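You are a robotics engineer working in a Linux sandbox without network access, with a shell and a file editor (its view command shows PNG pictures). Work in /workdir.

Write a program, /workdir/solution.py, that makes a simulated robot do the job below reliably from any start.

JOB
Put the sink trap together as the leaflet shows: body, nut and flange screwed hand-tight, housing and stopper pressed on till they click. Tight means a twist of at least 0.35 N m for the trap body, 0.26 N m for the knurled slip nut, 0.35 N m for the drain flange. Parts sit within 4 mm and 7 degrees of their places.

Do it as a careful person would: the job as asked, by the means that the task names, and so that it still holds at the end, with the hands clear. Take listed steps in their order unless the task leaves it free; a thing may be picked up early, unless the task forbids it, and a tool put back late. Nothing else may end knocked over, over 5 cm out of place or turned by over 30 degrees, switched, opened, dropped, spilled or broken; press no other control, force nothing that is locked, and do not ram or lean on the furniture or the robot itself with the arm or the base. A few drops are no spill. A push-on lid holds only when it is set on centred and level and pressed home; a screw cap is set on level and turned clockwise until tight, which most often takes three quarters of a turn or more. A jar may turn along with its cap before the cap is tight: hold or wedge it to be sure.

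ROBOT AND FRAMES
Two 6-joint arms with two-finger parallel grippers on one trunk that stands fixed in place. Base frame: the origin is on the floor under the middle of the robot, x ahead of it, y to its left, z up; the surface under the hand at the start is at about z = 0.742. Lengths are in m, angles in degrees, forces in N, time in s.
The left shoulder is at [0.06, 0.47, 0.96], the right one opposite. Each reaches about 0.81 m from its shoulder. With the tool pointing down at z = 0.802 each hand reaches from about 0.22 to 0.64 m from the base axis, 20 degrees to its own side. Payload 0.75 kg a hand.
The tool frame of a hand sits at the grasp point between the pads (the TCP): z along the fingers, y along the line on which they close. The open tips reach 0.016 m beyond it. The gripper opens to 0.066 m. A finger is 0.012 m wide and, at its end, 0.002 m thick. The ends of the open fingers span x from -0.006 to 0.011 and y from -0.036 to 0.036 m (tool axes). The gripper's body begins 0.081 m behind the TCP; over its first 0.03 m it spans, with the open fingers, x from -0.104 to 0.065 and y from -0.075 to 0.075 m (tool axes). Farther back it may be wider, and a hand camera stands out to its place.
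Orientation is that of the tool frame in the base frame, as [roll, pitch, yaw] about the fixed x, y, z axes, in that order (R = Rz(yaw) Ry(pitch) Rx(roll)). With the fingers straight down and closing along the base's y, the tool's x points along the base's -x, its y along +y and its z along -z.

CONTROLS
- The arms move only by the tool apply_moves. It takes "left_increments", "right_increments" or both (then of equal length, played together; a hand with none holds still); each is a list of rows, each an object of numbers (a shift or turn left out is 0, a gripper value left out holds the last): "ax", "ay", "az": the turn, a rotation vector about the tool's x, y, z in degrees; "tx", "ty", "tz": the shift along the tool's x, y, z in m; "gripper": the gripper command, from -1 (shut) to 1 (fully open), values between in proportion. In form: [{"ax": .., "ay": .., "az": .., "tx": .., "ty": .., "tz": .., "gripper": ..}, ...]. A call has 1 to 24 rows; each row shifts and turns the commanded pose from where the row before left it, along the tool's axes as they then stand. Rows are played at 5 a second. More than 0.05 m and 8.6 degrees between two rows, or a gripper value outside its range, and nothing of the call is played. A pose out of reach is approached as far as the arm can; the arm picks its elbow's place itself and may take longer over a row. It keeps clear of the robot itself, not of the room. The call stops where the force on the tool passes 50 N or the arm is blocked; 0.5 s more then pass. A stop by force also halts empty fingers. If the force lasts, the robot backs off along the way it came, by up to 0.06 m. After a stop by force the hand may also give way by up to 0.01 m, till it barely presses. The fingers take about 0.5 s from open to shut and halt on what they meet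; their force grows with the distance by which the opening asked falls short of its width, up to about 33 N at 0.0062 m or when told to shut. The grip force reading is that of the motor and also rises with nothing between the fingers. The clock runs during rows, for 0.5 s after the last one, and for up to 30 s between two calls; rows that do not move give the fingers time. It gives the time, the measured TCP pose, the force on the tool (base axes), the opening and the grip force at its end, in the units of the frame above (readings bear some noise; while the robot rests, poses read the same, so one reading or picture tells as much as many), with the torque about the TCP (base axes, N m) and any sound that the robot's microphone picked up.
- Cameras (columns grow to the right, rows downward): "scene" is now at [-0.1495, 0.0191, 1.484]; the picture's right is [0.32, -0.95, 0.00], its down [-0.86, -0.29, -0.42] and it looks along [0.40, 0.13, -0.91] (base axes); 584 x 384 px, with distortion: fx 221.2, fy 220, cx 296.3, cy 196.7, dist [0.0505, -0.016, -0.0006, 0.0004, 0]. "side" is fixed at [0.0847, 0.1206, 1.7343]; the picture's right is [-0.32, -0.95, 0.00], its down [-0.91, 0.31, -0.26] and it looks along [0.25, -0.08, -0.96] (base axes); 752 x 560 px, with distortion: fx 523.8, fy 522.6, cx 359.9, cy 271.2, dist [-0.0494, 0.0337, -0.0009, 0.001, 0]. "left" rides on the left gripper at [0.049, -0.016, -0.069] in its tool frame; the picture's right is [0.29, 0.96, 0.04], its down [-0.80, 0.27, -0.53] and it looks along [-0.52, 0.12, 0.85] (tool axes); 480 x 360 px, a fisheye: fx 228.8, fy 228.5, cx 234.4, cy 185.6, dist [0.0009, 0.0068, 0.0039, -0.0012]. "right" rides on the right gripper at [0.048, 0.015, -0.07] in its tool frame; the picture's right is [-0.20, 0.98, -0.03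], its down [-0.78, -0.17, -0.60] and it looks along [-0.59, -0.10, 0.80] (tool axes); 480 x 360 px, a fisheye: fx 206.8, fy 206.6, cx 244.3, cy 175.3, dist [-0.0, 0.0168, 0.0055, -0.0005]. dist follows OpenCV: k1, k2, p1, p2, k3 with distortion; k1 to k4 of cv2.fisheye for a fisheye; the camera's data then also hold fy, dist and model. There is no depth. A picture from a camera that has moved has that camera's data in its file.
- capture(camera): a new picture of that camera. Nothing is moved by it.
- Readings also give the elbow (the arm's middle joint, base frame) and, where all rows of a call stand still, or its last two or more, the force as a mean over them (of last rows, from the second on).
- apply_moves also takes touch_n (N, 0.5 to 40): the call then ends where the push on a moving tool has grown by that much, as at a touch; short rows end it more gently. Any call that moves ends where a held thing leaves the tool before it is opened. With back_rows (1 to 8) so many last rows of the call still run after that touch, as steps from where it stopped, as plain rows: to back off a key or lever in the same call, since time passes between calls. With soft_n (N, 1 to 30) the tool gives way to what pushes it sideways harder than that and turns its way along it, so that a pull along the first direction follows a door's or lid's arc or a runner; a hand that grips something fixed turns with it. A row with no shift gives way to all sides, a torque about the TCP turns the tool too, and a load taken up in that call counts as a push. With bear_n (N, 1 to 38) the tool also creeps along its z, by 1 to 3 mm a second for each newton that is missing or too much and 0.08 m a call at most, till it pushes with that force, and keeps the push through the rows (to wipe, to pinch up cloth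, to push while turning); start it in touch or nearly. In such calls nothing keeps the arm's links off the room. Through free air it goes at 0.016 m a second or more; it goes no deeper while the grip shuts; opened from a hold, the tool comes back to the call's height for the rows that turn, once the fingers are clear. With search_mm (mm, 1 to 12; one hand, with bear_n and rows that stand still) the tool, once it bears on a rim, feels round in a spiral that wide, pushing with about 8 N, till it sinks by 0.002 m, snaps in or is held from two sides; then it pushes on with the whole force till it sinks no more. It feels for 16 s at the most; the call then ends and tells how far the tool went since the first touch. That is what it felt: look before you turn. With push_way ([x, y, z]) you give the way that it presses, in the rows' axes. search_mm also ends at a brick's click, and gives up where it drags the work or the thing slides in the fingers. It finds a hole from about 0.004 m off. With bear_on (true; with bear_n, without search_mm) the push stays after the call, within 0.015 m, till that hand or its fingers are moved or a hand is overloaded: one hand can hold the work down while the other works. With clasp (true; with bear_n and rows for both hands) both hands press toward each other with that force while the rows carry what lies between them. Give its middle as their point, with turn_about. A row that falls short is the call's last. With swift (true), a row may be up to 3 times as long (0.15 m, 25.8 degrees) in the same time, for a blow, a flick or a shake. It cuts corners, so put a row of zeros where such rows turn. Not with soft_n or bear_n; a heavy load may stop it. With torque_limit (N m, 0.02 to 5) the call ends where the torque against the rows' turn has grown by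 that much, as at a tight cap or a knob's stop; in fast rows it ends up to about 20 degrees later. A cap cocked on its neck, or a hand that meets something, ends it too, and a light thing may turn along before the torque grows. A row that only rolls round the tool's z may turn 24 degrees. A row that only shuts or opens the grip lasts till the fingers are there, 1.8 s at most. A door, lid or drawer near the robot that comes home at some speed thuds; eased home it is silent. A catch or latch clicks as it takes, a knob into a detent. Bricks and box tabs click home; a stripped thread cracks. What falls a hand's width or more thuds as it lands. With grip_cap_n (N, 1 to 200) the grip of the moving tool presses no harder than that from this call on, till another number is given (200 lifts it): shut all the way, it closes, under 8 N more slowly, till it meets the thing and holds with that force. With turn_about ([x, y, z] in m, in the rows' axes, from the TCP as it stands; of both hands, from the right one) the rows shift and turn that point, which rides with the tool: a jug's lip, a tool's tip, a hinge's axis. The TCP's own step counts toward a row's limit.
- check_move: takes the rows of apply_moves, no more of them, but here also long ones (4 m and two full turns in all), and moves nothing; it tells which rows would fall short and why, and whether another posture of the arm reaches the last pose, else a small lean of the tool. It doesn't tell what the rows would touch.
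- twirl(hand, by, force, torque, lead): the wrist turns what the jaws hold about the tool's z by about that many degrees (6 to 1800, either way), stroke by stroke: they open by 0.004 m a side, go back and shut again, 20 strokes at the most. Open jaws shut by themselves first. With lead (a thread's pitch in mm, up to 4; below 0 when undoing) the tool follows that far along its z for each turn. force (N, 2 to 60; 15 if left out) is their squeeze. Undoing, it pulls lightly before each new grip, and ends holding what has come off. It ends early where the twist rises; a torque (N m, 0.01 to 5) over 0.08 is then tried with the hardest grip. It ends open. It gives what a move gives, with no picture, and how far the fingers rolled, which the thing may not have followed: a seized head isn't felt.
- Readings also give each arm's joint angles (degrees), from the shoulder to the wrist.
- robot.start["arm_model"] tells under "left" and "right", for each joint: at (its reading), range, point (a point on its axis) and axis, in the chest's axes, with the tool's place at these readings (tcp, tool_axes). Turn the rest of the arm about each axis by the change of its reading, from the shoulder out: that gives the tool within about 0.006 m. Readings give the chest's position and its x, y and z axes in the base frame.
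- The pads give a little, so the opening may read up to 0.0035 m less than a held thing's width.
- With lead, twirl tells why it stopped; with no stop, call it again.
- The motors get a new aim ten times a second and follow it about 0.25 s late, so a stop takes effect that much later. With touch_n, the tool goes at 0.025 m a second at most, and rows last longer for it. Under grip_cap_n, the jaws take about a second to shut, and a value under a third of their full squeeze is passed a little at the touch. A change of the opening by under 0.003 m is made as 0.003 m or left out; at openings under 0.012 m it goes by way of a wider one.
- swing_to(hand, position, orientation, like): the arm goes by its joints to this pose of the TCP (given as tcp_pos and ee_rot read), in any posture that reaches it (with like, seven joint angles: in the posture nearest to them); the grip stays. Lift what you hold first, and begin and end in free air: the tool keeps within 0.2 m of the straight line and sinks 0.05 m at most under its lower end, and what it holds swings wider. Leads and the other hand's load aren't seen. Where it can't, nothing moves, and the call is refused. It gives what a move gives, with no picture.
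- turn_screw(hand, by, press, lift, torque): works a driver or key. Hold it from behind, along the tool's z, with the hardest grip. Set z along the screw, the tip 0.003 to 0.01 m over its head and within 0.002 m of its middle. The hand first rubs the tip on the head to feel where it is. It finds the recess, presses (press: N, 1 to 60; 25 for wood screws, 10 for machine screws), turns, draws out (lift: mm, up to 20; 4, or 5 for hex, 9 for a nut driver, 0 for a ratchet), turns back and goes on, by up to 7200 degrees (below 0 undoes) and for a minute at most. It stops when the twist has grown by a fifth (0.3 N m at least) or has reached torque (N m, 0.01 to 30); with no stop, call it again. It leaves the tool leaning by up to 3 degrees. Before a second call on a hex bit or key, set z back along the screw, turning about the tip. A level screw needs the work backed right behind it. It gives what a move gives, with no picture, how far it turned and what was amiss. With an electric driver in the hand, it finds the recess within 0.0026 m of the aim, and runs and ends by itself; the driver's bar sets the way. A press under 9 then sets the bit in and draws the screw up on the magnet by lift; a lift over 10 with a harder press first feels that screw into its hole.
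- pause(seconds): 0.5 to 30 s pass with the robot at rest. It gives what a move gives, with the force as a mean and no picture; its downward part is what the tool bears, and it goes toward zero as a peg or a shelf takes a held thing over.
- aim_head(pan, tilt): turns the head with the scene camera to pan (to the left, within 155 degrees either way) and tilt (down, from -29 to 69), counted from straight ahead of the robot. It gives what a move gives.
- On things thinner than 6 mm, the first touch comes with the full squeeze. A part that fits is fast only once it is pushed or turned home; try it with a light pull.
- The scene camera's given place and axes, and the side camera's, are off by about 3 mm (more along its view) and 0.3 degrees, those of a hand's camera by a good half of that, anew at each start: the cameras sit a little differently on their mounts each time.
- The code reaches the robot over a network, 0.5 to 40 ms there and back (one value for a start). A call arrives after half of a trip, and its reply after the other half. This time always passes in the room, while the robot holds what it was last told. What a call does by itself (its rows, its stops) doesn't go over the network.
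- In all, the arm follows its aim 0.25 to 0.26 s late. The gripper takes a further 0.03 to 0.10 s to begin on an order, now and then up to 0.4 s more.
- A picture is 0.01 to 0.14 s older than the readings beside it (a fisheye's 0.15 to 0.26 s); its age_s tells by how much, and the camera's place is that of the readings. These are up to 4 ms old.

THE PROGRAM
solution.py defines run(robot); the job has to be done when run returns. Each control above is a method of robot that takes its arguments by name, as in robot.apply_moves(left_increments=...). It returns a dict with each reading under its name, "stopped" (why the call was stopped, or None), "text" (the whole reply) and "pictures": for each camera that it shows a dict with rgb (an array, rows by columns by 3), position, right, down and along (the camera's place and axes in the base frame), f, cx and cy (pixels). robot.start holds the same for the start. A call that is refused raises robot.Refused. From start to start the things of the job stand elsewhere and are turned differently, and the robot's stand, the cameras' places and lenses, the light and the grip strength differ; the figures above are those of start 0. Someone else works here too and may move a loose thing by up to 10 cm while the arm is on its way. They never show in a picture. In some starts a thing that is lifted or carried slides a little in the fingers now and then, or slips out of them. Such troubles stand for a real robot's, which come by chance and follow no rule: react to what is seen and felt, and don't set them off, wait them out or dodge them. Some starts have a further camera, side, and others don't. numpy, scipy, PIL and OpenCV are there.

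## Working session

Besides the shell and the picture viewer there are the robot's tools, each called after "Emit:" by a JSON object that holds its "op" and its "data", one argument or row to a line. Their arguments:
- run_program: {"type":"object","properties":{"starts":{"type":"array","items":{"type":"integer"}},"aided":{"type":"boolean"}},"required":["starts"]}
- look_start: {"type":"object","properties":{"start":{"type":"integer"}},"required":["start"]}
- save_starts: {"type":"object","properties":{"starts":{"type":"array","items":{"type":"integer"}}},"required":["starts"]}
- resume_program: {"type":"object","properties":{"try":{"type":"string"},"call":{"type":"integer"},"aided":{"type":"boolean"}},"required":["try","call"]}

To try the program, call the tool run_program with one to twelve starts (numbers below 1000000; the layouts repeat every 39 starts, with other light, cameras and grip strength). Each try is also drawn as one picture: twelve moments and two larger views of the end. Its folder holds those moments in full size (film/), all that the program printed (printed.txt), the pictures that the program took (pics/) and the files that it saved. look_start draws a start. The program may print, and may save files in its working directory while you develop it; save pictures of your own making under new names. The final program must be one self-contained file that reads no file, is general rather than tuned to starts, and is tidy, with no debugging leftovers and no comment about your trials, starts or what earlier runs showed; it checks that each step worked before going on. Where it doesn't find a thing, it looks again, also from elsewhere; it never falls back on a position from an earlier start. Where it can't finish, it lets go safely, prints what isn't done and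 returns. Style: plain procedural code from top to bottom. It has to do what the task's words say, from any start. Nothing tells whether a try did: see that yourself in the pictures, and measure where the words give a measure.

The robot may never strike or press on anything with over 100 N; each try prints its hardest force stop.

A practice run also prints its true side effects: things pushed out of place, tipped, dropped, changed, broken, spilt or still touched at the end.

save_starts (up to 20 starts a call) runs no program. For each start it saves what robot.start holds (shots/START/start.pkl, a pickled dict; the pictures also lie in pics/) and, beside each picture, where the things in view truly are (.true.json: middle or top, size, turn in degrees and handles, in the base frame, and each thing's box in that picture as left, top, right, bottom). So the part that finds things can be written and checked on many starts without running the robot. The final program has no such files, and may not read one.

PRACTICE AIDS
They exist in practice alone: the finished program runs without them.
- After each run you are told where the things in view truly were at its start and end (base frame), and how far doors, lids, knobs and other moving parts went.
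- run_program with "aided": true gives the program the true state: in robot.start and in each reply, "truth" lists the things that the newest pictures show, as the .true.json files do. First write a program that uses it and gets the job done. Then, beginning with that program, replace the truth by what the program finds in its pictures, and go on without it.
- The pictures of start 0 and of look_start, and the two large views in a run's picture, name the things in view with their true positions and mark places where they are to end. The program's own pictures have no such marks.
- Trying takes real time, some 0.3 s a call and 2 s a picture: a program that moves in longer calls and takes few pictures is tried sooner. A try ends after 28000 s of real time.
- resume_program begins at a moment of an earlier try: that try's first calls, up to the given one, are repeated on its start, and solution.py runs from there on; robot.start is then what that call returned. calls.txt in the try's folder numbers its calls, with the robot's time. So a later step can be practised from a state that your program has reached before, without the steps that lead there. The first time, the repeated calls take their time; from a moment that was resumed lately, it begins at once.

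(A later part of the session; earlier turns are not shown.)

```bash
cd /workdir && cat src/30_cam.py src/35_calib.py src/50_survey.py src/70_look.py
```

```text
# ---------------------------------------------------------------- cameras

def snap(job, arm):
    """Take a picture with a hand's camera and keep the readings that go with it."""
    lens = job.robot.capture(camera=arm.name)["pictures"][arm.name]
    told = pose(Rotation.from_matrix(np.array([lens["right"], lens["down"], lens["along"]]).T).as_matrix(),
                lens["position"])
    arm.lens = lens
    if arm.mount is None:
        arm.mount = inverse(chain(arm, arm.read)[0]) @ told
    return Record(arm=arm, lens=lens, rgb=np.ascontiguousarray(lens["rgb"], np.uint8), gap=arm.gap,
                  reads={each.name: each.read.copy() for each in job.arms}, smooth=None, clear=None, maps={})


def camera_in_tool(arm):
    return pose(turn(arm.errors[12:]) @ arm.mount[:3, :3], arm.mount[:3, 3] + arm.errors[9:12])


def camera_pose(shot):
    return tool_pose(shot.arm, shot.reads[shot.arm.name]) @ camera_in_tool(shot.arm)


def to_pixels(lens, points):
    """Fisheye projection of points given in the camera's frame."""
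    across = np.hypot(points[..., 0], points[..., 1]) + 1e-12
    angle = np.arctan2(across, points[..., 2])
    bent = angle * np.polyval(np.r_[lens["dist"][3::-1], 1], np.minimum(angle, 1.5) ** 2)
    return points[..., :2] * (bent / across)[..., None] * [lens["f"], lens["fy"]] + [lens["cx"], lens["cy"]]


def to_rays(lens, pixels):
    flat = (np.asarray(pixels, float) - [lens["cx"], lens["cy"]]) / [lens["f"], lens["fy"]]
    bent = angle = length(flat)[..., None]
    for _ in range(8):
        angle = bent / np.polyval(np.r_[lens["dist"][3::-1], 1], np.minimum(angle, 1.5) ** 2)
    return np.concatenate([unit(flat) * np.sin(angle), np.cos(angle)], -1)


def project(shot, points):
    return to_pixels(shot.lens, apply(inverse(camera_pose(shot)), points))


def sample(image, pixels):
    """Image values at an array of pixel positions; zero outside the picture."""
    flat = pixels.reshape(-1, 2).astype(np.float32)
    grid = np.resize(flat, (len(flat) // 1024 + 1, 1024, 2))
    values = cv2.remap(image, grid, None, cv2.INTER_LINEAR)
    return values.reshape((-1,) + image.shape[2:])[:len(flat)].reshape(pixels.shape[:-1] + image.shape[2:])


# ---------------------------------------------------------------- finding the arms' errors

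PIXEL = 1 / 215.0
READ_NOISE = 0.03 * DEG
ERROR_SPREAD = np.r_[np.array([1.5, 1, 1, 3, 3, 3, 0.6, 0.8, 0.8]) * DEG, [2 * MM] * 3, [0.2 * DEG] * 3]


def finger_hulls(gap):
    """Corners of the convex pieces that make up both fingers, in the tool's frame."""
    levels = np.array([(17, -1, 10, 3), (0, -9, 14, 9), (-56, -34, 28, 30), (-80, -34, 28, 36)]) * MM
    return [np.array([[x, side * (gap / 2 + y), z] for z, low, high, thick in levels[k:k + 2]
                      for x in (low, high) for y in (0, thick)]) for side in (-1, 1) for k in range(3)]


def paint_hull(mask, pixels):
    cv2.fillConvexPoly(mask, cv2.convexHull(np.round(pixels).astype(np.int32)), 0)


def clear_view(shot):
    """Mask of the picture without the fingers and the lens's dark rim."""
    if shot.clear is None:
        mask = np.zeros(shot.lens["rgb"].shape[:2], np.uint8)
        centre = np.array([shot.lens["cx"], shot.lens["cy"]])
        rim = to_pixels(shot.lens, np.array([np.sin(58 * DEG), 0, np.cos(58 * DEG)])) - centre
        cv2.circle(mask, np.round(centre).astype(int).tolist(), int(rim[0]), 1, -1)
        into_camera = inverse(camera_in_tool(shot.arm))
        for hull in finger_hulls(shot.gap):
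            points = np.vstack([(hull[:, None] * k + hull * (1 - k)).reshape(-1, 3) for k in (0.25, 0.5)])
            paint_hull(mask, to_pixels(shot.lens, apply(into_camera, points)))
        shot.clear = cv2.erode(mask, np.ones((5, 5)), borderValue=0)
    return shot.clear


def camera_slopes(job, shots):
    """How each camera shifts and turns with both arms' errors and with each picture's reading noise."""
    slopes = np.zeros((len(shots), 6, 30 + 6 * len(shots)))
    for k, shot in enumerate(shots):
        arm, read, first = shot.arm, shot.reads[shot.arm.name], 15 * (shot.arm is job.arms[1])
        joints = jacobian(arm, true_angles(arm, read), camera_pose(shot)[:3, 3])
        slopes[k, :, first:first + 9] = joints @ joint_errors(arm, read)
        slopes[k, :, first + 9:first + 15] = np.kron(np.eye(2), tool_pose(arm, read)[:3, :3])
        slopes[k, :, 30 + 6 * k:36 + 6 * k] = joints
    return slopes


def correct_arms(job, shots, change):
    for k, arm in enumerate(job.arms):
        arm.errors = arm.errors + change[15 * k:15 * k + 15]
    for shot, noise in zip(shots, change[30:].reshape(-1, 6)):
        shot.reads[shot.arm.name] += noise
        shot.clear = None


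def match_features(shots):
    """Rays to distinct spots in all pictures, the picture of each, and the pairs that look alike."""
    sift = cv2.SIFT_create(1200, contrastThreshold=0.012, enable_precise_upscale=True)
    rays, looks, pairs = [], [], []
    for shot in shots:
        spots, look = sift.detectAndCompute(cv2.cvtColor(shot.rgb, cv2.COLOR_RGB2GRAY), clear_view(shot))
        fine = np.array([spot.size < 10 for spot in spots])
        rays.append(to_rays(shot.lens, [spot.pt for spot in spots])[fine])
        looks.append(np.sqrt(look / look.sum(1, keepdims=True))[fine])
    first = np.cumsum([0] + [len(r) for r in rays])
    for i in range(len(shots)):
        for j in range(i):
            unlike = 1 - looks[i] @ looks[j].T
            mine, theirs = np.arange(len(unlike)), unlike.argmin(1)
            best, second = np.partition(unlike, 1, axis=1)[:, :2].T
            good = (unlike.argmin(0)[theirs] == mine) & (best < 0.65 * second)
            pairs.append(np.c_[first[i] + mine[good], first[j] + theirs[good]])
    return np.vstack(rays), np.repeat(np.arange(len(shots)), np.diff(first)), np.vstack(pairs)


def world_rays(shots, rays, picture):
    cameras = np.array([camera_pose(shot) for shot in shots])[picture]
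    return cameras[:, :3, 3], np.einsum("nij,nj->ni", cameras[:, :3, :3], rays)


def make_rays_meet(job, shots, rays, picture, pairs):
    """First estimate of the arms' errors: matched rays have to cross. Returns the pairs that do."""
    one, two = pairs.T
    spread = np.tile(ERROR_SPREAD, 2)
    for tolerance in np.geomspace(12, 0.6, 24):
        eyes, ways = world_rays(shots, rays, picture)
        a, b, base = ways[one], ways[two], eyes[two] - eyes[one]
        size = PIXEL * np.sqrt(length(np.cross(base, a)) ** 2 + length(np.cross(base, b)) ** 2 + 1e-4)
        normal = np.cross(a, b)
        miss = (normal * base).sum(1) / size
        cameras = camera_slopes(job, shots)[:, :, :30]
        slope = (np.einsum("ni,nij->nj", np.c_[-normal, np.cross(a, np.cross(b, base))], cameras[picture[one]])
                 + np.einsum("ni,nij->nj", np.c_[normal, np.cross(b, np.cross(base, a))], cameras[picture[two]]))
        slope /= size[:, None]
        weight = 0.1 / (tolerance ** 2 + miss ** 2)
        errors = np.concatenate([arm.errors for arm in job.arms])
        correct_arms(job, [], -np.linalg.solve((slope.T * weight) @ slope + np.diag(spread ** -2),
                                               slope.T @ (weight * miss) + errors / spread ** 2))
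    return pairs[abs(miss) < 1.5]


def triangulate(eyes, ways, spot):
    """Where each spot's rays meet, each ray's miss in pixels, and how wide apart the spot's rays are."""
    across = np.eye(3) - ways[:, :, None] * ways[:, None, :]
    miss = np.zeros(len(spot))
    for _ in range(8):
        weighted = across / (1 + miss ** 2)[:, None, None]
        normal, pull = np.zeros((spot.max() + 1, 3, 3)), np.zeros((spot.max() + 1, 3, 1))
        np.add.at(normal, spot, weighted)
        np.add.at(pull, spot, weighted @ eyes[:, :, None])
        points = np.linalg.solve(normal + 1e-12 * np.eye(3), pull)[:, :, 0]
        miss = length(unit(points[spot] - eyes) - ways) / PIXEL
    values = abs(np.linalg.eigvalsh(normal)) + 1e-20
    return points, miss, np.sqrt(values[:, 0] / values[:, 2])


def calibrate(job, shots):
    """Bundle adjustment of the joints' and camera mounts' errors on spots that several pictures share."""
    rays, picture, pairs = match_features(shots)
    pairs = make_rays_meet(job, shots, rays, picture, pairs)
    links = sparse.coo_matrix((np.ones(len(pairs)), pairs.T), (len(rays),) * 2)
    spot = connected_components(links, directed=False)[1]
    points, miss, width = triangulate(*world_rays(shots, rays, picture), spot)
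    keep = (miss < 2.5) & (width[spot] > 0.03)
    keep &= np.bincount(spot, keep)[spot] >= 3
    rays, picture = rays[keep], picture[keep]
    used, spot = np.unique(spot[keep], return_inverse=True)
    points, rows = points[used], np.arange(len(rays) + 1)
    spread = np.r_[np.tile(ERROR_SPREAD, 2), np.full(6 * len(shots), READ_NOISE)]
    total = np.r_[job.arms[0].errors, job.arms[1].errors, np.zeros(6 * len(shots))]
    for _ in range(15):
        eyes, ways = world_rays(shots, rays, picture)
        seen, far = unit(points[spot] - eyes), length(points[spot] - eyes)
        miss = length(seen - ways) / PIXEL
        weight = (1 / PIXEL / np.sqrt(0.1 + miss ** 2))[:, None, None]
        by_point = (np.eye(3) - seen[:, :, None] * seen[:, None, :]) / far[:, None, None] * weight
        by_camera = np.concatenate([-by_point, cross_matrix(ways) * weight], 2)
        cameras = sparse.bsr_matrix((by_camera, picture, rows), (3 * len(rays), 6 * len(shots))).tocsr()
        spots = sparse.bsr_matrix((by_point, spot, rows), (3 * len(rays), 3 * len(points))).tocsr()
        firmness = np.zeros((len(points), 3, 3)) + 10 * np.eye(3)
        np.add.at(firmness, spot, by_point.transpose(0, 2, 1) @ by_point)
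        give = sparse.block_diag(np.linalg.inv(firmness)).tocsr()
        residual, coupling = ((seen - ways) * weight[:, 0]).ravel(), cameras.T @ spots
        slopes = camera_slopes(job, shots).reshape(6 * len(shots), -1)
        normal = slopes.T @ (cameras.T @ cameras - coupling @ give @ coupling.T).toarray() @ slopes
        pull = slopes.T @ (cameras.T @ residual - coupling @ (give @ (spots.T @ residual)))
        change = -np.linalg.solve(normal + np.diag(spread ** -2), pull + total / spread ** 2)
        points -= (give @ (spots.T @ residual + coupling.T @ (slopes @ change))).reshape(-1, 3)
        total += change
        correct_arms(job, shots, change)
    return Record(points=points, miss=np.median(miss), count=np.bincount(picture, miss < 0.7, len(shots)),
                  firmness=normal + np.diag(spread ** -2))


# ---------------------------------------------------------------- looking round

PARKED = np.array([5, 0, 85, 0, 90, 0]) * DEG
FINGERS_DOWN = np.diag([-1.0, 1.0, -1.0])
OVERVIEWS = [(0.33, 0.38, 0.93, 10, 0), (0.28, 0.22, 0.91, 0, -12), (0.30, 0.06, 0.91, -10, -5),
             (0.42, 0.03, 0.90, 10, 8), (0.56, 0.06, 0.91, -40, 25), (0.52, 0.20, 0.90, 20, 0),
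             (0.52, 0.34, 0.92, 70, -10), (0.42, 0.22, 0.89, 110, 0)]
SLANT_VIEWS = [(0.44, 0.15, 0.92, 185, 0), (0.40, 0.15, 0.89, -80, 0), (0.36, 0.12, 1.02, 15, 5),
               (0.50, 0.10, 0.92, 25, 35), (0.46, 0.02, 0.93, 40, 85), (0.38, -0.02, 0.94, 55, 80)]


def survey_pose(arm, x, y, z, yaw, lean):
    """A pose on the arm's own side; yaw counts toward the other side, lean away from the shoulder."""
    side = np.sign(arm.shoulder[1])
    place = np.array([x, side * y, z])
    outward = unit((place - arm.shoulder) * [1, 1, 0])
    return pose(turn(np.cross(outward, UP) * lean * DEG) @ about(2, -side * yaw * DEG) @ FINGERS_DOWN, place)


def survey(job, arm):
    """Pictures of the board and the leaflet from many postures of one arm."""
    shots = []
    for place in OVERVIEWS + SLANT_VIEWS:
        q = solve(arm, survey_pose(arm, *place))
        swing(job, arm, q)
        follow(job, arm, [q])
        shots.append(snap(job, arm))
    swing(job, arm, PARKED)
    return shots


def look_round(job, arm, turned):
    """Pictures of the arm's side of the board, from above all that stands on it."""
    park(job, other_arm(job, arm))
    set_fingers(job, arm, OPEN)
    shots, lowest = [], max(heights(job, part)[1] for part in job.parts.values()) + 40 * MM
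    for x, y, z, yaw, lean in OVERVIEWS:
        travel(job, arm, survey_pose(arm, x, y, max(z, lowest), yaw + turned, lean))
        shots.append(snap(job, arm))
    return shots


# ---------------------------------------------------------------- close looks

def outward(arm, point):
    return np.arctan2(*(point - arm.shoulder)[1::-1])


def viewpoints(job, arm, parts):
    """Two tool poses, well apart, from which the hand's camera sees much of the parts' outlines."""
    target, options = top_of(job, parts[0]), []
    tool, load = tool_pose(arm), load_points(job, arm)
    shot = Record(arm=arm, lens=arm.lens, gap=arm.gap, clear=None, reads={a.name: a.read for a in job.arms})
    for lean in (0, 15, 30, 40, 50):
        yaw = outward(arm, target)
        rotation = leaning(yaw, lean * DEG)
        lowest = (np.vstack([hand_points(arm.gap)[0], load]) @ rotation[2]).min()
        for back in (-50, -25, 0, 25, 50):
            for aside in (-60, -30, 30, 60):
                place = target + about(2, yaw) @ [-back * MM, aside * MM, 16 * MM - lowest]
                q = solve(arm, pose(rotation, place))
                if q is None or q[4] < 20 * DEG:
                    continue
                if clearance(job, arm, pose(rotation, place), arm.gap, load=load) < 10 * MM:
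                    continue
                shot.reads[arm.name] = q - joint_errors(arm, q) @ arm.errors[:9]
                eye = camera_pose(shot)[:3, 3]
                seen = sum(len(in_sight(job, shot, part, job.parts.values(), 6 * MM)[0]) for part in parts)
                options.append((seen / length(eye - target), unit(eye - target), pose(rotation, place)))
    pairs = [(one, two) for k, one in enumerate(options) for two in options[:k]]
    if not pairs:
        raise RuntimeError("the %s hand can't get a view of the %s" % (arm.name, parts[0].name))
    best = max(pairs, key=lambda p: p[0][0] * p[1][0] * min(length(p[0][1] - p[1][1]), 0.6))
    return sorted((option[2] for option in best), key=lambda view: length(view[:3, 3] - tool[:3, 3]))


def two_views(job, arm, parts):
    shots = []
    for view in viewpoints(job, arm, parts):
        travel(job, arm, view)
        shots.append(snap(job, arm))
    return shots


def refit(job, shots, parts, wide=0.0, tilt=0.01 * DEG, high=0.2 * MM):
    """Bring parts that hang together into line with the pictures; wide and high: how far off they may be."""
    others, before = list(job.parts.values()), place_of(parts[0], shots[0])
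    if wide:
        rough_fit(job, shots, parts, others, wide, high)
    score = fit_parts(job, shots, parts, others, doubt=1.2 * MM + 10 * MM * tilt, tilt=tilt, lift=high)
    trace_fit(job, shots, parts, before, score)
    return score


def see_load(job, arm, shots):
    """See how the held part sits in the fingers, in which it may have slid; returns the fit's score."""
    part, before = arm.holds, arm.holds.frame
    firm, frame = refit(job, shots, [part], tilt=(3 if part.name in RINGS else 0.7) * DEG, high=0.7 * MM), part.frame
    part.frame = before
    slid = refit(job, shots, [part], wide=7 * MM, tilt=7 * DEG, high=7 * MM)
    if slid < firm + 0.05:
        part.frame = frame
    return max(firm, slid)


def check_load(job, arm, shots):
    if see_load(job, arm, shots) < FOUND or not grips(job, arm, arm.holds):
        raise RuntimeError("the %s doesn't show in the fingers" % arm.holds.name)


def on_axis(job, height):
    """A point on the trap's axis, at a height in mm of the nominal size."""
    return job.parts["cup"].frame[:3, 3] + height * MM * job.scale * UP


def height_of(job, point):
    return (point[2] - job.parts["cup"].frame[2, 3]) / MM / job.scale


def upper_parts(job):
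    """The firm parts at the top of the trap as far as it is built, the topmost first."""
    parts = [job.parts[name] for name in job.built if name not in RINGS + ("strainer",)]
    parts.sort(key=lambda part: -top_of(job, part)[2])
    return [part for part in parts if top_of(job, part)[2] > top_of(job, parts[0])[2] - 50 * MM]


def centre_trap(job, point):
    for name in job.built:
        job.parts[name].frame = pose(np.eye(3), [point[0], point[1], job.parts[name].frame[2, 3]])


def check_trap(job, shots, part, high=0.2 * MM):
    """Find the trap's axis where it passes through one of its parts."""
    parts = upper_parts(job)
    if refit(job, shots, parts, wide=9 * MM) < SURE:
        refit(job, shots, parts, wide=36 * MM)
    centre_trap(job, parts[0].frame[:3, 3])
    score = refit(job, shots, [part], high=high)
    centre_trap(job, part.frame[:3, 3])
    if score < FOUND:
        raise RuntimeError("the %s doesn't show where it was" % part.name)


def outlet_heading(job, shots):
    """Which way the trap body's outlet points."""
    body, angles = job.parts["body"], np.arange(72) * 5 * DEG
    outlet = Record(name="outlet", shape=np.array([(11.5, 13, 20, 48, 0, 0)]) * MM)
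    frames = [body.frame @ pose(about(2, angle) @ about(1, np.pi / 2), 30 * MM * job.scale * UP) for angle in angles]
    return angles[np.argmax([try_shifts(job, shots, [copy_at(outlet, frame)], [body], np.zeros((1, 3)), 1.0, 2 * MM)
                             for frame in frames])]


def see_gasket(job, shots, seat):
    """How far the gasket's top lies above its seat, and how that grows toward x and y, in mm. The neck hides
    the far side of a seated gasket, so its outer edge is sought there at all heights."""
    gasket, lifts, found = job.parts["gasket"], np.arange(-3, 20, 0.4), 0
    out = np.array([heading(angle) for angle in np.arange(72) * 5 * DEG])
    for shot in shots:
        cup = copy_at(job.parts["cup"], job.parts["cup"].frame)
        fit_parts(job, [shot], [cup], [job.parts["strainer"]], doubt=1.2 * MM, tilt=0.01 * DEG, lift=0.01 * MM)
        eye = apply(inverse(cup.frame), camera_pose(shot)[:3, 3])
        points = job.scale * (gasket.shape[0, 1] * out + (seat - 0.4 + lifts[:, None, None]) * MM * UP)
        hidden = behind(job.scale * cup.shape[-1:] * [1, 1.08, 1, 1, 1, 1], points.reshape(-1, 3), eye)
        seen = ~hidden.reshape(-1, len(out)) & (out[:, :2] @ unit(eye[:2]) < 0.2)
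        edges = along_edges(shot, apply(cup.frame, points), np.cross(UP, out))
        found = found + (edges - 0.35) * seen
    planes = lattice((10, 8, 8), 0.5) + [8, 0, 0]
    rows = np.round((planes[:, :1] + planes[:, 1:] @ out[:, :2].T - lifts[0]) / 0.4).astype(int)
    inside = (rows.min(1) >= 0) & (rows.max(1) < len(lifts))
    return planes[inside][found[rows[inside], np.arange(len(out))].sum(1).argmax()]
```

```bash
cd /workdir && cat src/40_parts.py src/55_find.py
```

```text
# ---------------------------------------------------------------- parts

# Each part is a stack of tubes, in mm at the nominal size:
# inner radius, outer radius, bottom, top, and the bevels of the top's inner and outer edge.
SHAPES = {
    "cup": [(18.8, 27, 1, 40, 0, 0), (18.8, 22.5, 40, 52, 0.7, 0.8)],
    "strainer": [(14, 17.2, 0, 17.5, 0, 0), (0, 2.5, 17.5, 41.5, 0, 0), (0, 6.4, 41.5, 55.3, 0, 0)],
    "gasket": [(23.2, 27, 0, 3, 0, 0)],
    "body": [(16.5, 27, 0, 44, 0, 3.7), (16.5, 20, 44, 56, 0.7, 0.8)],
    "pipe": [(13, 16, 0, 75, 0.6, 0.6)],
    "washer": [(16.7, 19.5, 0, 6, 0, 0)],
    "nut": [(16.4, 24.8, 0, 18, 0, 1.1)],
    "housing": [(16.4, 20, 0, 16, 0, 0), (16.4, 26.7, 16, 33, 0, 0), (16.4, 19.7, 33, 39, 0.7, 0.7)],
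    "seal": [(20.5, 27, 0, 7, 0, 0)],
    "flange": [(12.5, 16, 0, 13.5, 0, 0), (12.5, 29, 13.5, 21, 1, 1)],
    "stopper": [(0, 11.8, 0, 17, 0, 0), (0, 24, 17, 24, 0, 0.9)],
}
RINGS = ("gasket", "washer", "seal")
EDGE_STEPS = np.arange(-12, 12.1, 0.5)
# Shares of a part's outline that the pictures must bear out for it to count as found, and as beyond doubt.
FOUND = 0.24
SURE = 0.35


def make_part(name, frame):
    """frame: the middle of the part's underside, in the base frame or, while a hand holds it, in the tool's."""
    return Record(name=name, shape=np.array(SHAPES[name]) * MM, frame=frame, hand=None, heading=0.0, turned=0.0)


def copy_at(part, frame):
    return Record(name=part.name, shape=part.shape, frame=frame, hand=None)


def carrier_of(part, shot=None):
    return np.eye(4) if part.hand is None else tool_pose(part.hand, shot and shot.reads[part.hand.name])


def place_of(part, shot=None):
    return carrier_of(part, shot) @ part.frame


def top_of(job, part):
    return apply(place_of(part), part.shape[-1, 3] * job.scale * UP)


def middle_of(job, part):
    return apply(place_of(part), part.shape[-1, 3] * job.scale / 2 * UP)


def heights(job, part):
    """How low and how high a part reaches, however it lies."""
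    frame = place_of(part)
    along, across = part.shape[:, 2:4] * frame[2, 2], part.shape[:, 1:2] * length(frame[:2, 2])
    return frame[2, 3] + job.scale * np.array([(along - across).min(), (along + across).max()])


def behind(tubes, points, eye):
    """Which of the points the tubes hide from the eye; all in the tubes' frame."""
    solids = np.vstack([tubes[:, :4] - tubes[:, 5:] * [0, 0, 0, 1], tubes[:, :4] + tubes[:, [4, 5, 5, 5]] * [1, -1, 0, 0]])
    inner, outer, low, high = (solids + np.array([1, -1, 1, -1]) * 0.15 * MM).T[:, :, None]
    way = eye - points + 1e-9
    ends = np.sort(np.clip([(low - points[:, 2]) / way[:, 2], (high - points[:, 2]) / way[:, 2]], 0, 1), 0)
    closest = np.clip(-(points * way)[:, :2].sum(1) / (way ** 2)[:, :2].sum(1), *ends)
    radius = length(points[:, :2] + np.array([*ends, closest])[..., None] * way[:, :2])
    return np.any((ends[1] > ends[0]) & (radius[2] < outer) & (radius.max(0) > inner), 0)


def rims(part):
    """Radius and height of the circular edges that show on a part, at the nominal size."""
    if part.name in RINGS:
        return np.array([(r, z) for r in part.shape[0, :2] for z in (0.5 * MM, part.shape[0, 3] - 0.4 * MM)])
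    found = set()
    for inner, _, _, high, bevel, _ in part.shape[part.shape[:, 0] > 0][-1:]:
        found |= {(inner + bevel, high), (inner, high - bevel)}
    for _, outer, low, high, _, bevel in part.shape:
        found |= {(outer, low), (outer, high - bevel), (outer - bevel, high)}
    return np.array(sorted(found))


def outline(job, part, eye, spacing):
    """Points on the rims and flanks that the eye sees, and the way the outline runs there."""
    tubes, points, ways = part.shape * job.scale, [], []
    for radius, z in rims(part) * job.scale:
        angle = np.linspace(0, 2 * np.pi, int(2 * np.pi * radius / spacing), endpoint=False)
        points.append(np.c_[radius * np.cos(angle), radius * np.sin(angle), z + 0 * angle])
        ways.append(np.c_[-np.sin(angle), np.cos(angle), 0 * angle])
    for _, outer, low, high, _, bevel in tubes[tubes[:, 1] < 0.7 * length(eye[:2])]:
        z = np.arange(low + spacing / 2, high - bevel, spacing)[:, None]
        for side in (-1, 1):
            points.append(outer * heading(np.arctan2(eye[1], eye[0]) + side * np.arccos(outer / length(eye[:2])))
                          + z * UP)
            ways.append(UP + 0 * z)
    points, ways = np.vstack(points), np.vstack(ways)
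    seen = ~behind(tubes, points, eye)
    return points[seen], ways[seen]


def contrast(shot):
    """The picture, smoothed a little, on a scale on which its grain is about the same everywhere."""
    if shot.smooth is None:
        shot.smooth = cv2.GaussianBlur(np.sqrt(shot.rgb.astype(np.float32) + 20), (0, 0), 0.7)
    return shot.smooth


def edge_map(shot, blur):
    """Which way the picture's edges run, as the cosine and sine of twice the angle; strong ones count no more."""
    if blur not in shot.maps:
        x, y = (cv2.Scharr(contrast(shot), cv2.CV_32F, k, 1 - k, scale=1 / 32) for k in (1, 0))
        power = (x * x + y * y).sum(2)
        level = 0.5 * power + cv2.GaussianBlur(power, (0, 0), 1.5) + 0.1
        field = np.dstack([(y * y - x * x).sum(2), -2 * (x * y).sum(2)]) * (clear_view(shot) / level)[..., None]
        shot.maps[blur] = cv2.GaussianBlur(field, (0, 0), blur)
    return shot.maps[blur]


def in_sight(job, shot, part, others, spacing):
    """The part's outline in the base frame, without what the fingers and other parts hide."""
    frame, eye = place_of(part, shot), camera_pose(shot)[:3, 3]
    points, ways = outline(job, part, apply(inverse(frame), eye), spacing)
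    points = apply(frame, points)
    seen = sample(clear_view(shot), project(shot, points)) > 0
    for other in others:
        into = inverse(place_of(other, shot))
        apart = angle_between(-apply(into, eye), into[:3, :3] @ (frame[:3, 3] - eye))
        if other is not part and apart * length(apply(into, eye)) < 0.11:
            seen &= ~behind(other.shape * job.scale, apply(into, points), apply(into, eye))
    return points[seen], ways[seen] @ frame[:3, :3].T


def edges_near(job, shot, part, others=(), spacing=2 * MM):
    """Follow a part's outline through a picture. Gives its points, how the picture's outline shifts
    crosswise when they move, and where and how strong the edges are that lie beside each."""
    points, ways = in_sight(job, shot, part, others, spacing)
    nudged = project(shot, points[:, None] + 0.1 * MM * np.eye(4, 3, -1))
    pixels, slope = nudged[:, 0], (nudged[:, 1:] - nudged[:, :1]) / (0.1 * MM)
    along = np.einsum("ni,nij->nj", ways, slope)
    across = unit(along)[:, ::-1] * [1, -1]
    grid = pixels[:, None] + across[:, None] * EDGE_STEPS[:, None]
    profile = sum(sample(contrast(shot), grid + k * spacing * along[:, None]) for k in (-0.33, 0, 0.33)) / 3
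    step = length(profile[:, 2:] - profile[:, :-2])
    before, at, after = step[:, :-2], step[:, 1:-1], step[:, 2:]
    peak = (at > before) & (at >= after) & (sample(clear_view(shot), grid[:, 2:-2]) > 0)
    return Record(points=points, pixels=pixels, slope=np.einsum("nij,nj->ni", slope, across),
                  offset=EDGE_STEPS[2:-2] + peak * 0.25 * (after - before) / (abs(2 * at - before - after) + 1e-9),
                  strength=peak * at ** 2 / (at ** 2 + 0.6 ** 2), span=np.minimum(length(along) * spacing, 4))


def likeness(edges, blur):
    """For each outline point: how well edges within blur pixels bear it out, and their mean offset."""
    weight = edges.strength * np.exp(-0.5 * (edges.offset / blur) ** 2)
    total = weight.sum(1)
    return np.minimum(total, 1), (weight * edges.offset).sum(1) / (total + 1e-9)


def along_edges(shot, points, ways, shifts=0.0, blur=0.7):
    """How well a picture's edges run the given ways at the points, after each of the shifts."""
    along = unit(project(shot, points + 0.1 * MM * ways) - project(shot, points))
    found = sample(edge_map(shot, blur), project(shot, points + shifts))
    return found[..., 0] * (along[..., 0] ** 2 - along[..., 1] ** 2) + found[..., 1] * 2 * along.prod(-1)


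def try_shifts(job, shots, parts, others, shifts, blur=0.7, spacing=4 * MM):
    """How well the parts' outlines would lie on the pictures' edges after each of the shifts."""
    total, count = np.zeros(len(shifts)), 1
    for shot in shots:
        for part in parts:
            points, ways = in_sight(job, shot, part, others, spacing)
            carried = (place_of(part, shot) @ inverse(place_of(part, shots[0])))[:3, :3]
            total += along_edges(shot, points, ways, (shifts @ carried.T)[:, None], blur).sum(1)
            count += len(points)
    return total / count


def lattice(reach, step):
    """Shifts in even steps, up to a reach along x, y and z."""
    axes = [np.arange(-int(r / step), int(r / step) + 1) * step for r in reach]
    return np.stack(np.meshgrid(*axes, indexing="ij"), -1).reshape(-1, 3)


def move_parts(parts, move, shot=None):
    for part in parts:
        part.frame = inverse(carrier_of(part, shot)) @ move @ place_of(part, shot)


def rough_fit(job, shots, parts, others, wide, high):
    shifts = lattice((wide, wide, high), 1.2 * MM)
    move_parts(parts, pose(np.eye(3), shifts[try_shifts(job, shots, parts, others, shifts).argmax()]), shots[0])


def fit_parts(job, shots, parts, others=(), doubt=3 * MM, tilt=2 * DEG, size=1e-5, lift=9 * MM):
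    """Shift and tilt parts that hang together until their outlines lie on the pictures' edges.
    Returns the share of the outline that is borne out."""
    start = place_of(parts[0], shots[0])
    spread = np.r_[3 * doubt, 3 * doubt, lift, tilt, tilt, size, np.full(3 * len(shots), 0.3 * MM)]
    total, score = np.zeros(len(spread)), 0.0
    for reach in np.geomspace(doubt, 0.15 * MM, 14):
        normal, pull, borne, whole = np.diag(spread ** -2), -total / spread ** 2, 0, 1e-9
        frame = place_of(parts[0], shots[0])
        centre = apply(frame, parts[0].shape[-1, 3] * job.scale * UP)
        for k, shot in enumerate(shots):
            carried = place_of(parts[0], shot) @ inverse(frame)
            for part in parts:
                edges = edges_near(job, shot, part, [*parts, *others])
                slope = edges.slope @ carried[:3, :3]
                lever = apply(inverse(carried), edges.points) - centre
                rows = np.zeros((len(slope), len(spread)))
                rows[:, :6] = np.c_[slope, np.cross(lever, slope) @ start[:3, :2], (lever * slope).sum(1)]
                rows[:, 6 + 3 * k:9 + 3 * k] = slope * (part.hand is not shot.arm)
                edges.offset = edges.offset - (rows[:, 6:] @ total[6:])[:, None]
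                blur = np.clip(reach * length(slope), 0.6, 5)
                weight, offset = likeness(edges, blur[:, None])
                borne, whole = borne + weight @ edges.span, whole + edges.span.sum()
                weight = 0.05 * weight * edges.span / blur ** 2
                normal += (rows.T * weight) @ rows
                pull += rows.T @ (weight * offset)
        change = np.linalg.solve(normal, pull) * 1.3
        total += change
        job.scale *= 1 + change[5]
        move_parts(parts, shifted(swung(np.eye(4), turn(start[:3, :2] @ change[3:5]), centre),
                                  change[:3] + change[5] * (frame[:3, 3] - centre)), shots[0])
        score = borne / whole
    return score


# ---------------------------------------------------------------- finding the parts

MIDDLE = np.array([0.43, 0.02, 0.0])
REACH = (0.25, 0.49, 0)
RAIL = 7.5 * MM
BOARD = 5.5 * MM
APART = 28 * MM
# Merits of a fit from which a part counts as likely, and as plainly, found.
LIKELY = 0.38
PLAIN = 0.48


def nearest_views(shots, point, count=6):
    views = [shot for shot in shots if sample(clear_view(shot), project(shot, point[None]))[0] > 0]
    return sorted(views, key=lambda shot: length(camera_pose(shot)[:3, 3] - point))[:count]


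def red_places(shots):
    """The few places on the table that are most clearly redder than everything round them."""
    places, chosen = MIDDLE + 0.755 * UP + lattice(REACH, 5 * MM), []
    around = np.array([np.zeros(3)] + [65 * MM * heading(angle) for angle in np.arange(6) * 60 * DEG])
    redness = np.zeros((len(around), len(places)))
    for shot in shots:
        red, green, blue = np.log(shot.rgb.astype(np.float32) + 15).transpose(2, 0, 1)
        mask = np.clip(red - np.maximum(green, blue) - 0.35, 0, 0.3) * clear_view(shot)
        redness += sample(cv2.GaussianBlur(mask, (0, 0), 16), project(shot, places + around[:, None]))
    excess = redness[0] - redness[1:].max(0)
    for _ in range(3):
        chosen.append(places[excess.argmax()])
        excess[length(places - chosen[-1]) < 40 * MM] = -np.inf
    return chosen


def measure_seal(job, shots):
    """The red seal is told by its colour. It gives the parts' size and, lying on its rails, the board's height."""
    fits, shifts = [], lattice((0.028, 0.028, 0.028), 2.5 * MM)
    for rank, place in enumerate(red_places(shots)):
        for job.scale in (0.92, 0.97, 1.02, 1.07):
            seal, views = make_part("seal", pose(np.eye(3), place)), nearest_views(shots, place)
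            seal.frame[:3, 3] += shifts[try_shifts(job, views, [seal], (), shifts, 1.2, 10 * MM).argmax()]
            score = fit_parts(job, views, [seal], doubt=2 * MM, size=0.03) - 0.03 * rank
            fits.append((score, job.scale, seal.frame[2, 3] - RAIL))
    score, job.scale, job.board = max(fits)
    if score < SURE:
        raise RuntimeError("the seal doesn't show")


def resting_frames(job, part):
    """The ways in which a part can lie on a level top, with its middle over the origin; upright comes first."""
    frames = [np.eye(4)]
    if part.name in RINGS:
        return [shifted(frames[0], RAIL * UP)] + frames
    corners = np.array([(radius, z) for radius, *ends in part.shape[:, 1:4] for z in ends]) * job.scale
    hull = ConvexHull(np.vstack([corners, corners * [-1, 1]]))
    for (x, z, offset), side in zip(hull.equations, hull.points[hull.simplices]):
        if x > -0.01 and z > -0.99 and length(side[0] - side[1]) > 12 * MM:
            for yaw in np.arange(24 if z < 0.99 else 1) * 15 * DEG:
                rotation = about(2, yaw) @ about(1, np.arctan2(x, -z))
                frames.append(pose(rotation, [*-rotation[:2, 2] * corners[-1, 1] / 2, -offset]))
    return frames


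def standing_out(scores):
    """How far each score in a square of 3 mm steps exceeds those 6 mm off. An outline that merely lies along
    a straight edge, or in clutter, doesn't stand out."""
    ring = np.uint8(abs(length(lattice((2, 2, 0), 1)) - 2.1) < 0.2).reshape(5, 5)
    square = scores.reshape(int(np.sqrt(len(scores))), -1)
    return (square - 0.7 * cv2.dilate(square, ring, borderValue=1)).ravel()


def examine(job, shots, part, frame):
    """A copy of a part, fitted to the pictures near a frame, with the fit's merit. It keeps the frame's tilt
    unless another is clearly better."""
    trial, views = copy_at(part, frame), nearest_views(shots, middle_of(job, copy_at(part, frame)))
    trial.merit = 0.0
    if len(views) < 3:
        return trial
    rough_fit(job, views, [trial], (), 4 * MM, 7.5 * MM)
    score, level = fit_parts(job, views, [trial], doubt=1.5 * MM, tilt=0.01 * DEG), trial.frame
    tilted = fit_parts(job, views, [trial], doubt=3.5 * MM, tilt=10 * DEG) - 0.03 * (frame[2, 2] > 0.99)
    if tilted < score:
        trial.frame = level
    if -BOARD - 5 * MM < heights(job, trial)[0] - job.board < RAIL + 5 * MM:
        peak = standing_out(try_shifts(job, views, [trial], (), lattice((7 * MM, 7 * MM, 0), 3 * MM)))[12]
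        trial.merit = max(score, tilted) + peak - 0.06 * (frame[2, 2] < -0.99)
    return trial


def search(job, shots, part, frames, taken):
    """The likeliest frames of a part all over the table, apart from places that are taken."""
    shifts, found, chosen = lattice((0.037, 0.037, 0), 3 * MM), [], []
    for tile in MIDDLE + job.board * UP + lattice(REACH, 0.06):
        views = nearest_views(shots, tile + part.shape[-1, 3] / 2 * UP, 4)
        free = KDTree(taken[:, :2]).query((tile + shifts)[:, :2])[0] > APART
        for frame in frames if free.any() else ():
            scores = free * standing_out(try_shifts(job, views, [copy_at(part, shifted(frame, tile))], (), shifts,
                                                    1.2, 7 * MM))
            found.append((scores.max(), shifted(frame, tile + shifts[scores.argmax()])))
    for _, frame in sorted(found, key=lambda place: -place[0])[:60]:
        if all(length((frame - other)[:3, 3]) > 20 * MM or length((frame - other)[:3, 2]) > 0.4 for other in chosen):
            chosen.append(frame)
    return chosen[:5 + len(frames) // 8]


def locate(job, shots, lost, known):
    """Find parts anywhere on the table, first standing and then lying in any way; the best fits get their
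    places first, the stopper a little later, since its plain disc fits other rims too. Returns the names
    of those that don't show."""
    for upright, needed in ((True, PLAIN), (False, LIKELY)):
        taken, trials = np.vstack([job.leaflet] + [middle_of(job, part) for part in known]), []
        for part in lost:
            frames = resting_frames(job, part)
            frames = frames[:1] if upright else frames + [shifted(frame, -BOARD * UP) for frame in frames]
            trials += [(examine(job, shots, part, frame), part) for frame in search(job, shots, part, frames, taken)]
        for trial, part in sorted(trials, key=lambda pair: 0.15 * (pair[1].name == "stopper") - pair[0].merit):
            trace_found(job, trial)
            if trial.merit > needed and all(
                    other is not part and length((middle_of(job, other) - middle_of(job, trial))[:2]) > APART
                    for other in known):
                part.frame, known = trial.frame, known + [part]
        lost = [part for part in lost if not any(part is other for other in known)]
    return [part.name for part in lost]


def leaflet_spots(spots):
    """The spots on the slanting plane behind the board, which bears most of them."""
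    spots = spots[(abs(spots - [0.72, 0.1, 0.88]) < [0.18, 0.5, 0.16]).all(1)]
    terms, miss = np.c_[spots[:, 1:], np.ones(len(spots))], np.zeros(len(spots))
    for _ in range(20):
        weight = 1 / np.hypot(miss, 2 * MM)
        miss = spots[:, 0] - terms @ np.linalg.lstsq(terms * weight[:, None], spots[:, 0] * weight, rcond=None)[0]
    return spots[abs(miss) < 4 * MM]


def map_surroundings(job, points):
    """Keep the spots of the leaflet and other scenery, the rails' place, and how far the board surely goes."""
    places = np.array([[*middle_of(job, part)[:2], heights(job, part)[0]] for part in job.parts.values()])
    above = points[:, 2] - job.board
    apart = KDTree(places[:, :2]).query(points[:, :2])[0]
    points = points[(above > 0.02) & (above < 0.27) & (points[:, 0] > 0.3) & ((apart > 0.06) | (above > 0.1))]
    job.scenery = KDTree(np.vstack([job.leaflet, points[KDTree(points).query(points, 5)[0][:, 4] < 0.04]]))
    job.rails = [job.parts[name].frame[:3, 3].copy() for name in RINGS]
    corners = cv2.convexHull(np.float32(places[places[:, 2] > job.board - BOARD / 2, :2]))[:, 0]
    job.board_outline = np.c_[corners, np.full(len(corners), job.board)]


def find_everything(job):
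    """Look round with both arms; learn their errors from the pictures, and find all the parts in them."""
    for arm in job.arms:
        swing(job, arm, PARKED)
    shots = [shot for arm in job.arms for shot in survey(job, arm)]
    spots = calibrate(job, shots).points
    job.leaflet = leaflet_spots(spots)
    measure_seal(job, shots)
    job.parts = {name: make_part(name, pose(np.eye(3), MIDDLE + job.board * UP)) for name in SHAPES}
    missing = locate(job, shots, list(job.parts.values()), [])
    map_surroundings(job, spots)
    if missing:
        look_again(job, job.parts[missing[0]])
        map_surroundings(job, spots)


def whole_trap(job):
    """The trap, as far as it is built, as one part."""
    cup = job.parts["cup"]
    tubes = np.vstack([job.parts[name].shape + (job.parts[name].frame - cup.frame)[2, 3] / job.scale
                       * np.array([0, 0, 1, 1, 0, 0]) for name in job.built if name not in RINGS + ("strainer",)])
    return Record(name="trap", shape=tubes[tubes[:, 3].argsort()], frame=cup.frame, hand=None)


def look_again(job, part):
    """Look over the whole board for what has moved or fallen, and from elsewhere if the trap or the part
    whose turn it is doesn't show."""
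    shots = []
    for turned in (0, 60):
        shots += [shot for arm in job.arms for shot in look_round(job, arm, turned)]
        things = [each for each in job.parts.values() if each.name not in job.built]
        things += [whole_trap(job)] if job.built else []
        lost, known = [], []
        for thing in things:
            trial = examine(job, shots, thing, thing.frame)
            trace_found(job, trial)
            if trial.merit > PLAIN:
                thing.frame = trial.frame
                known.append(thing)
            else:
                lost.append(thing)
        missing = locate(job, shots, lost, known)
        if job.built and "trap" not in missing:
            if things[-1].frame[2, 2] < 0.99:
                raise RuntimeError("the trap doesn't stand upright")
            centre_trap(job, things[-1].frame[:3, 3])
        if not {"trap", part.name} & set(missing):
            return
    raise RuntimeError("no picture shows the " + " or the ".join(missing))
```

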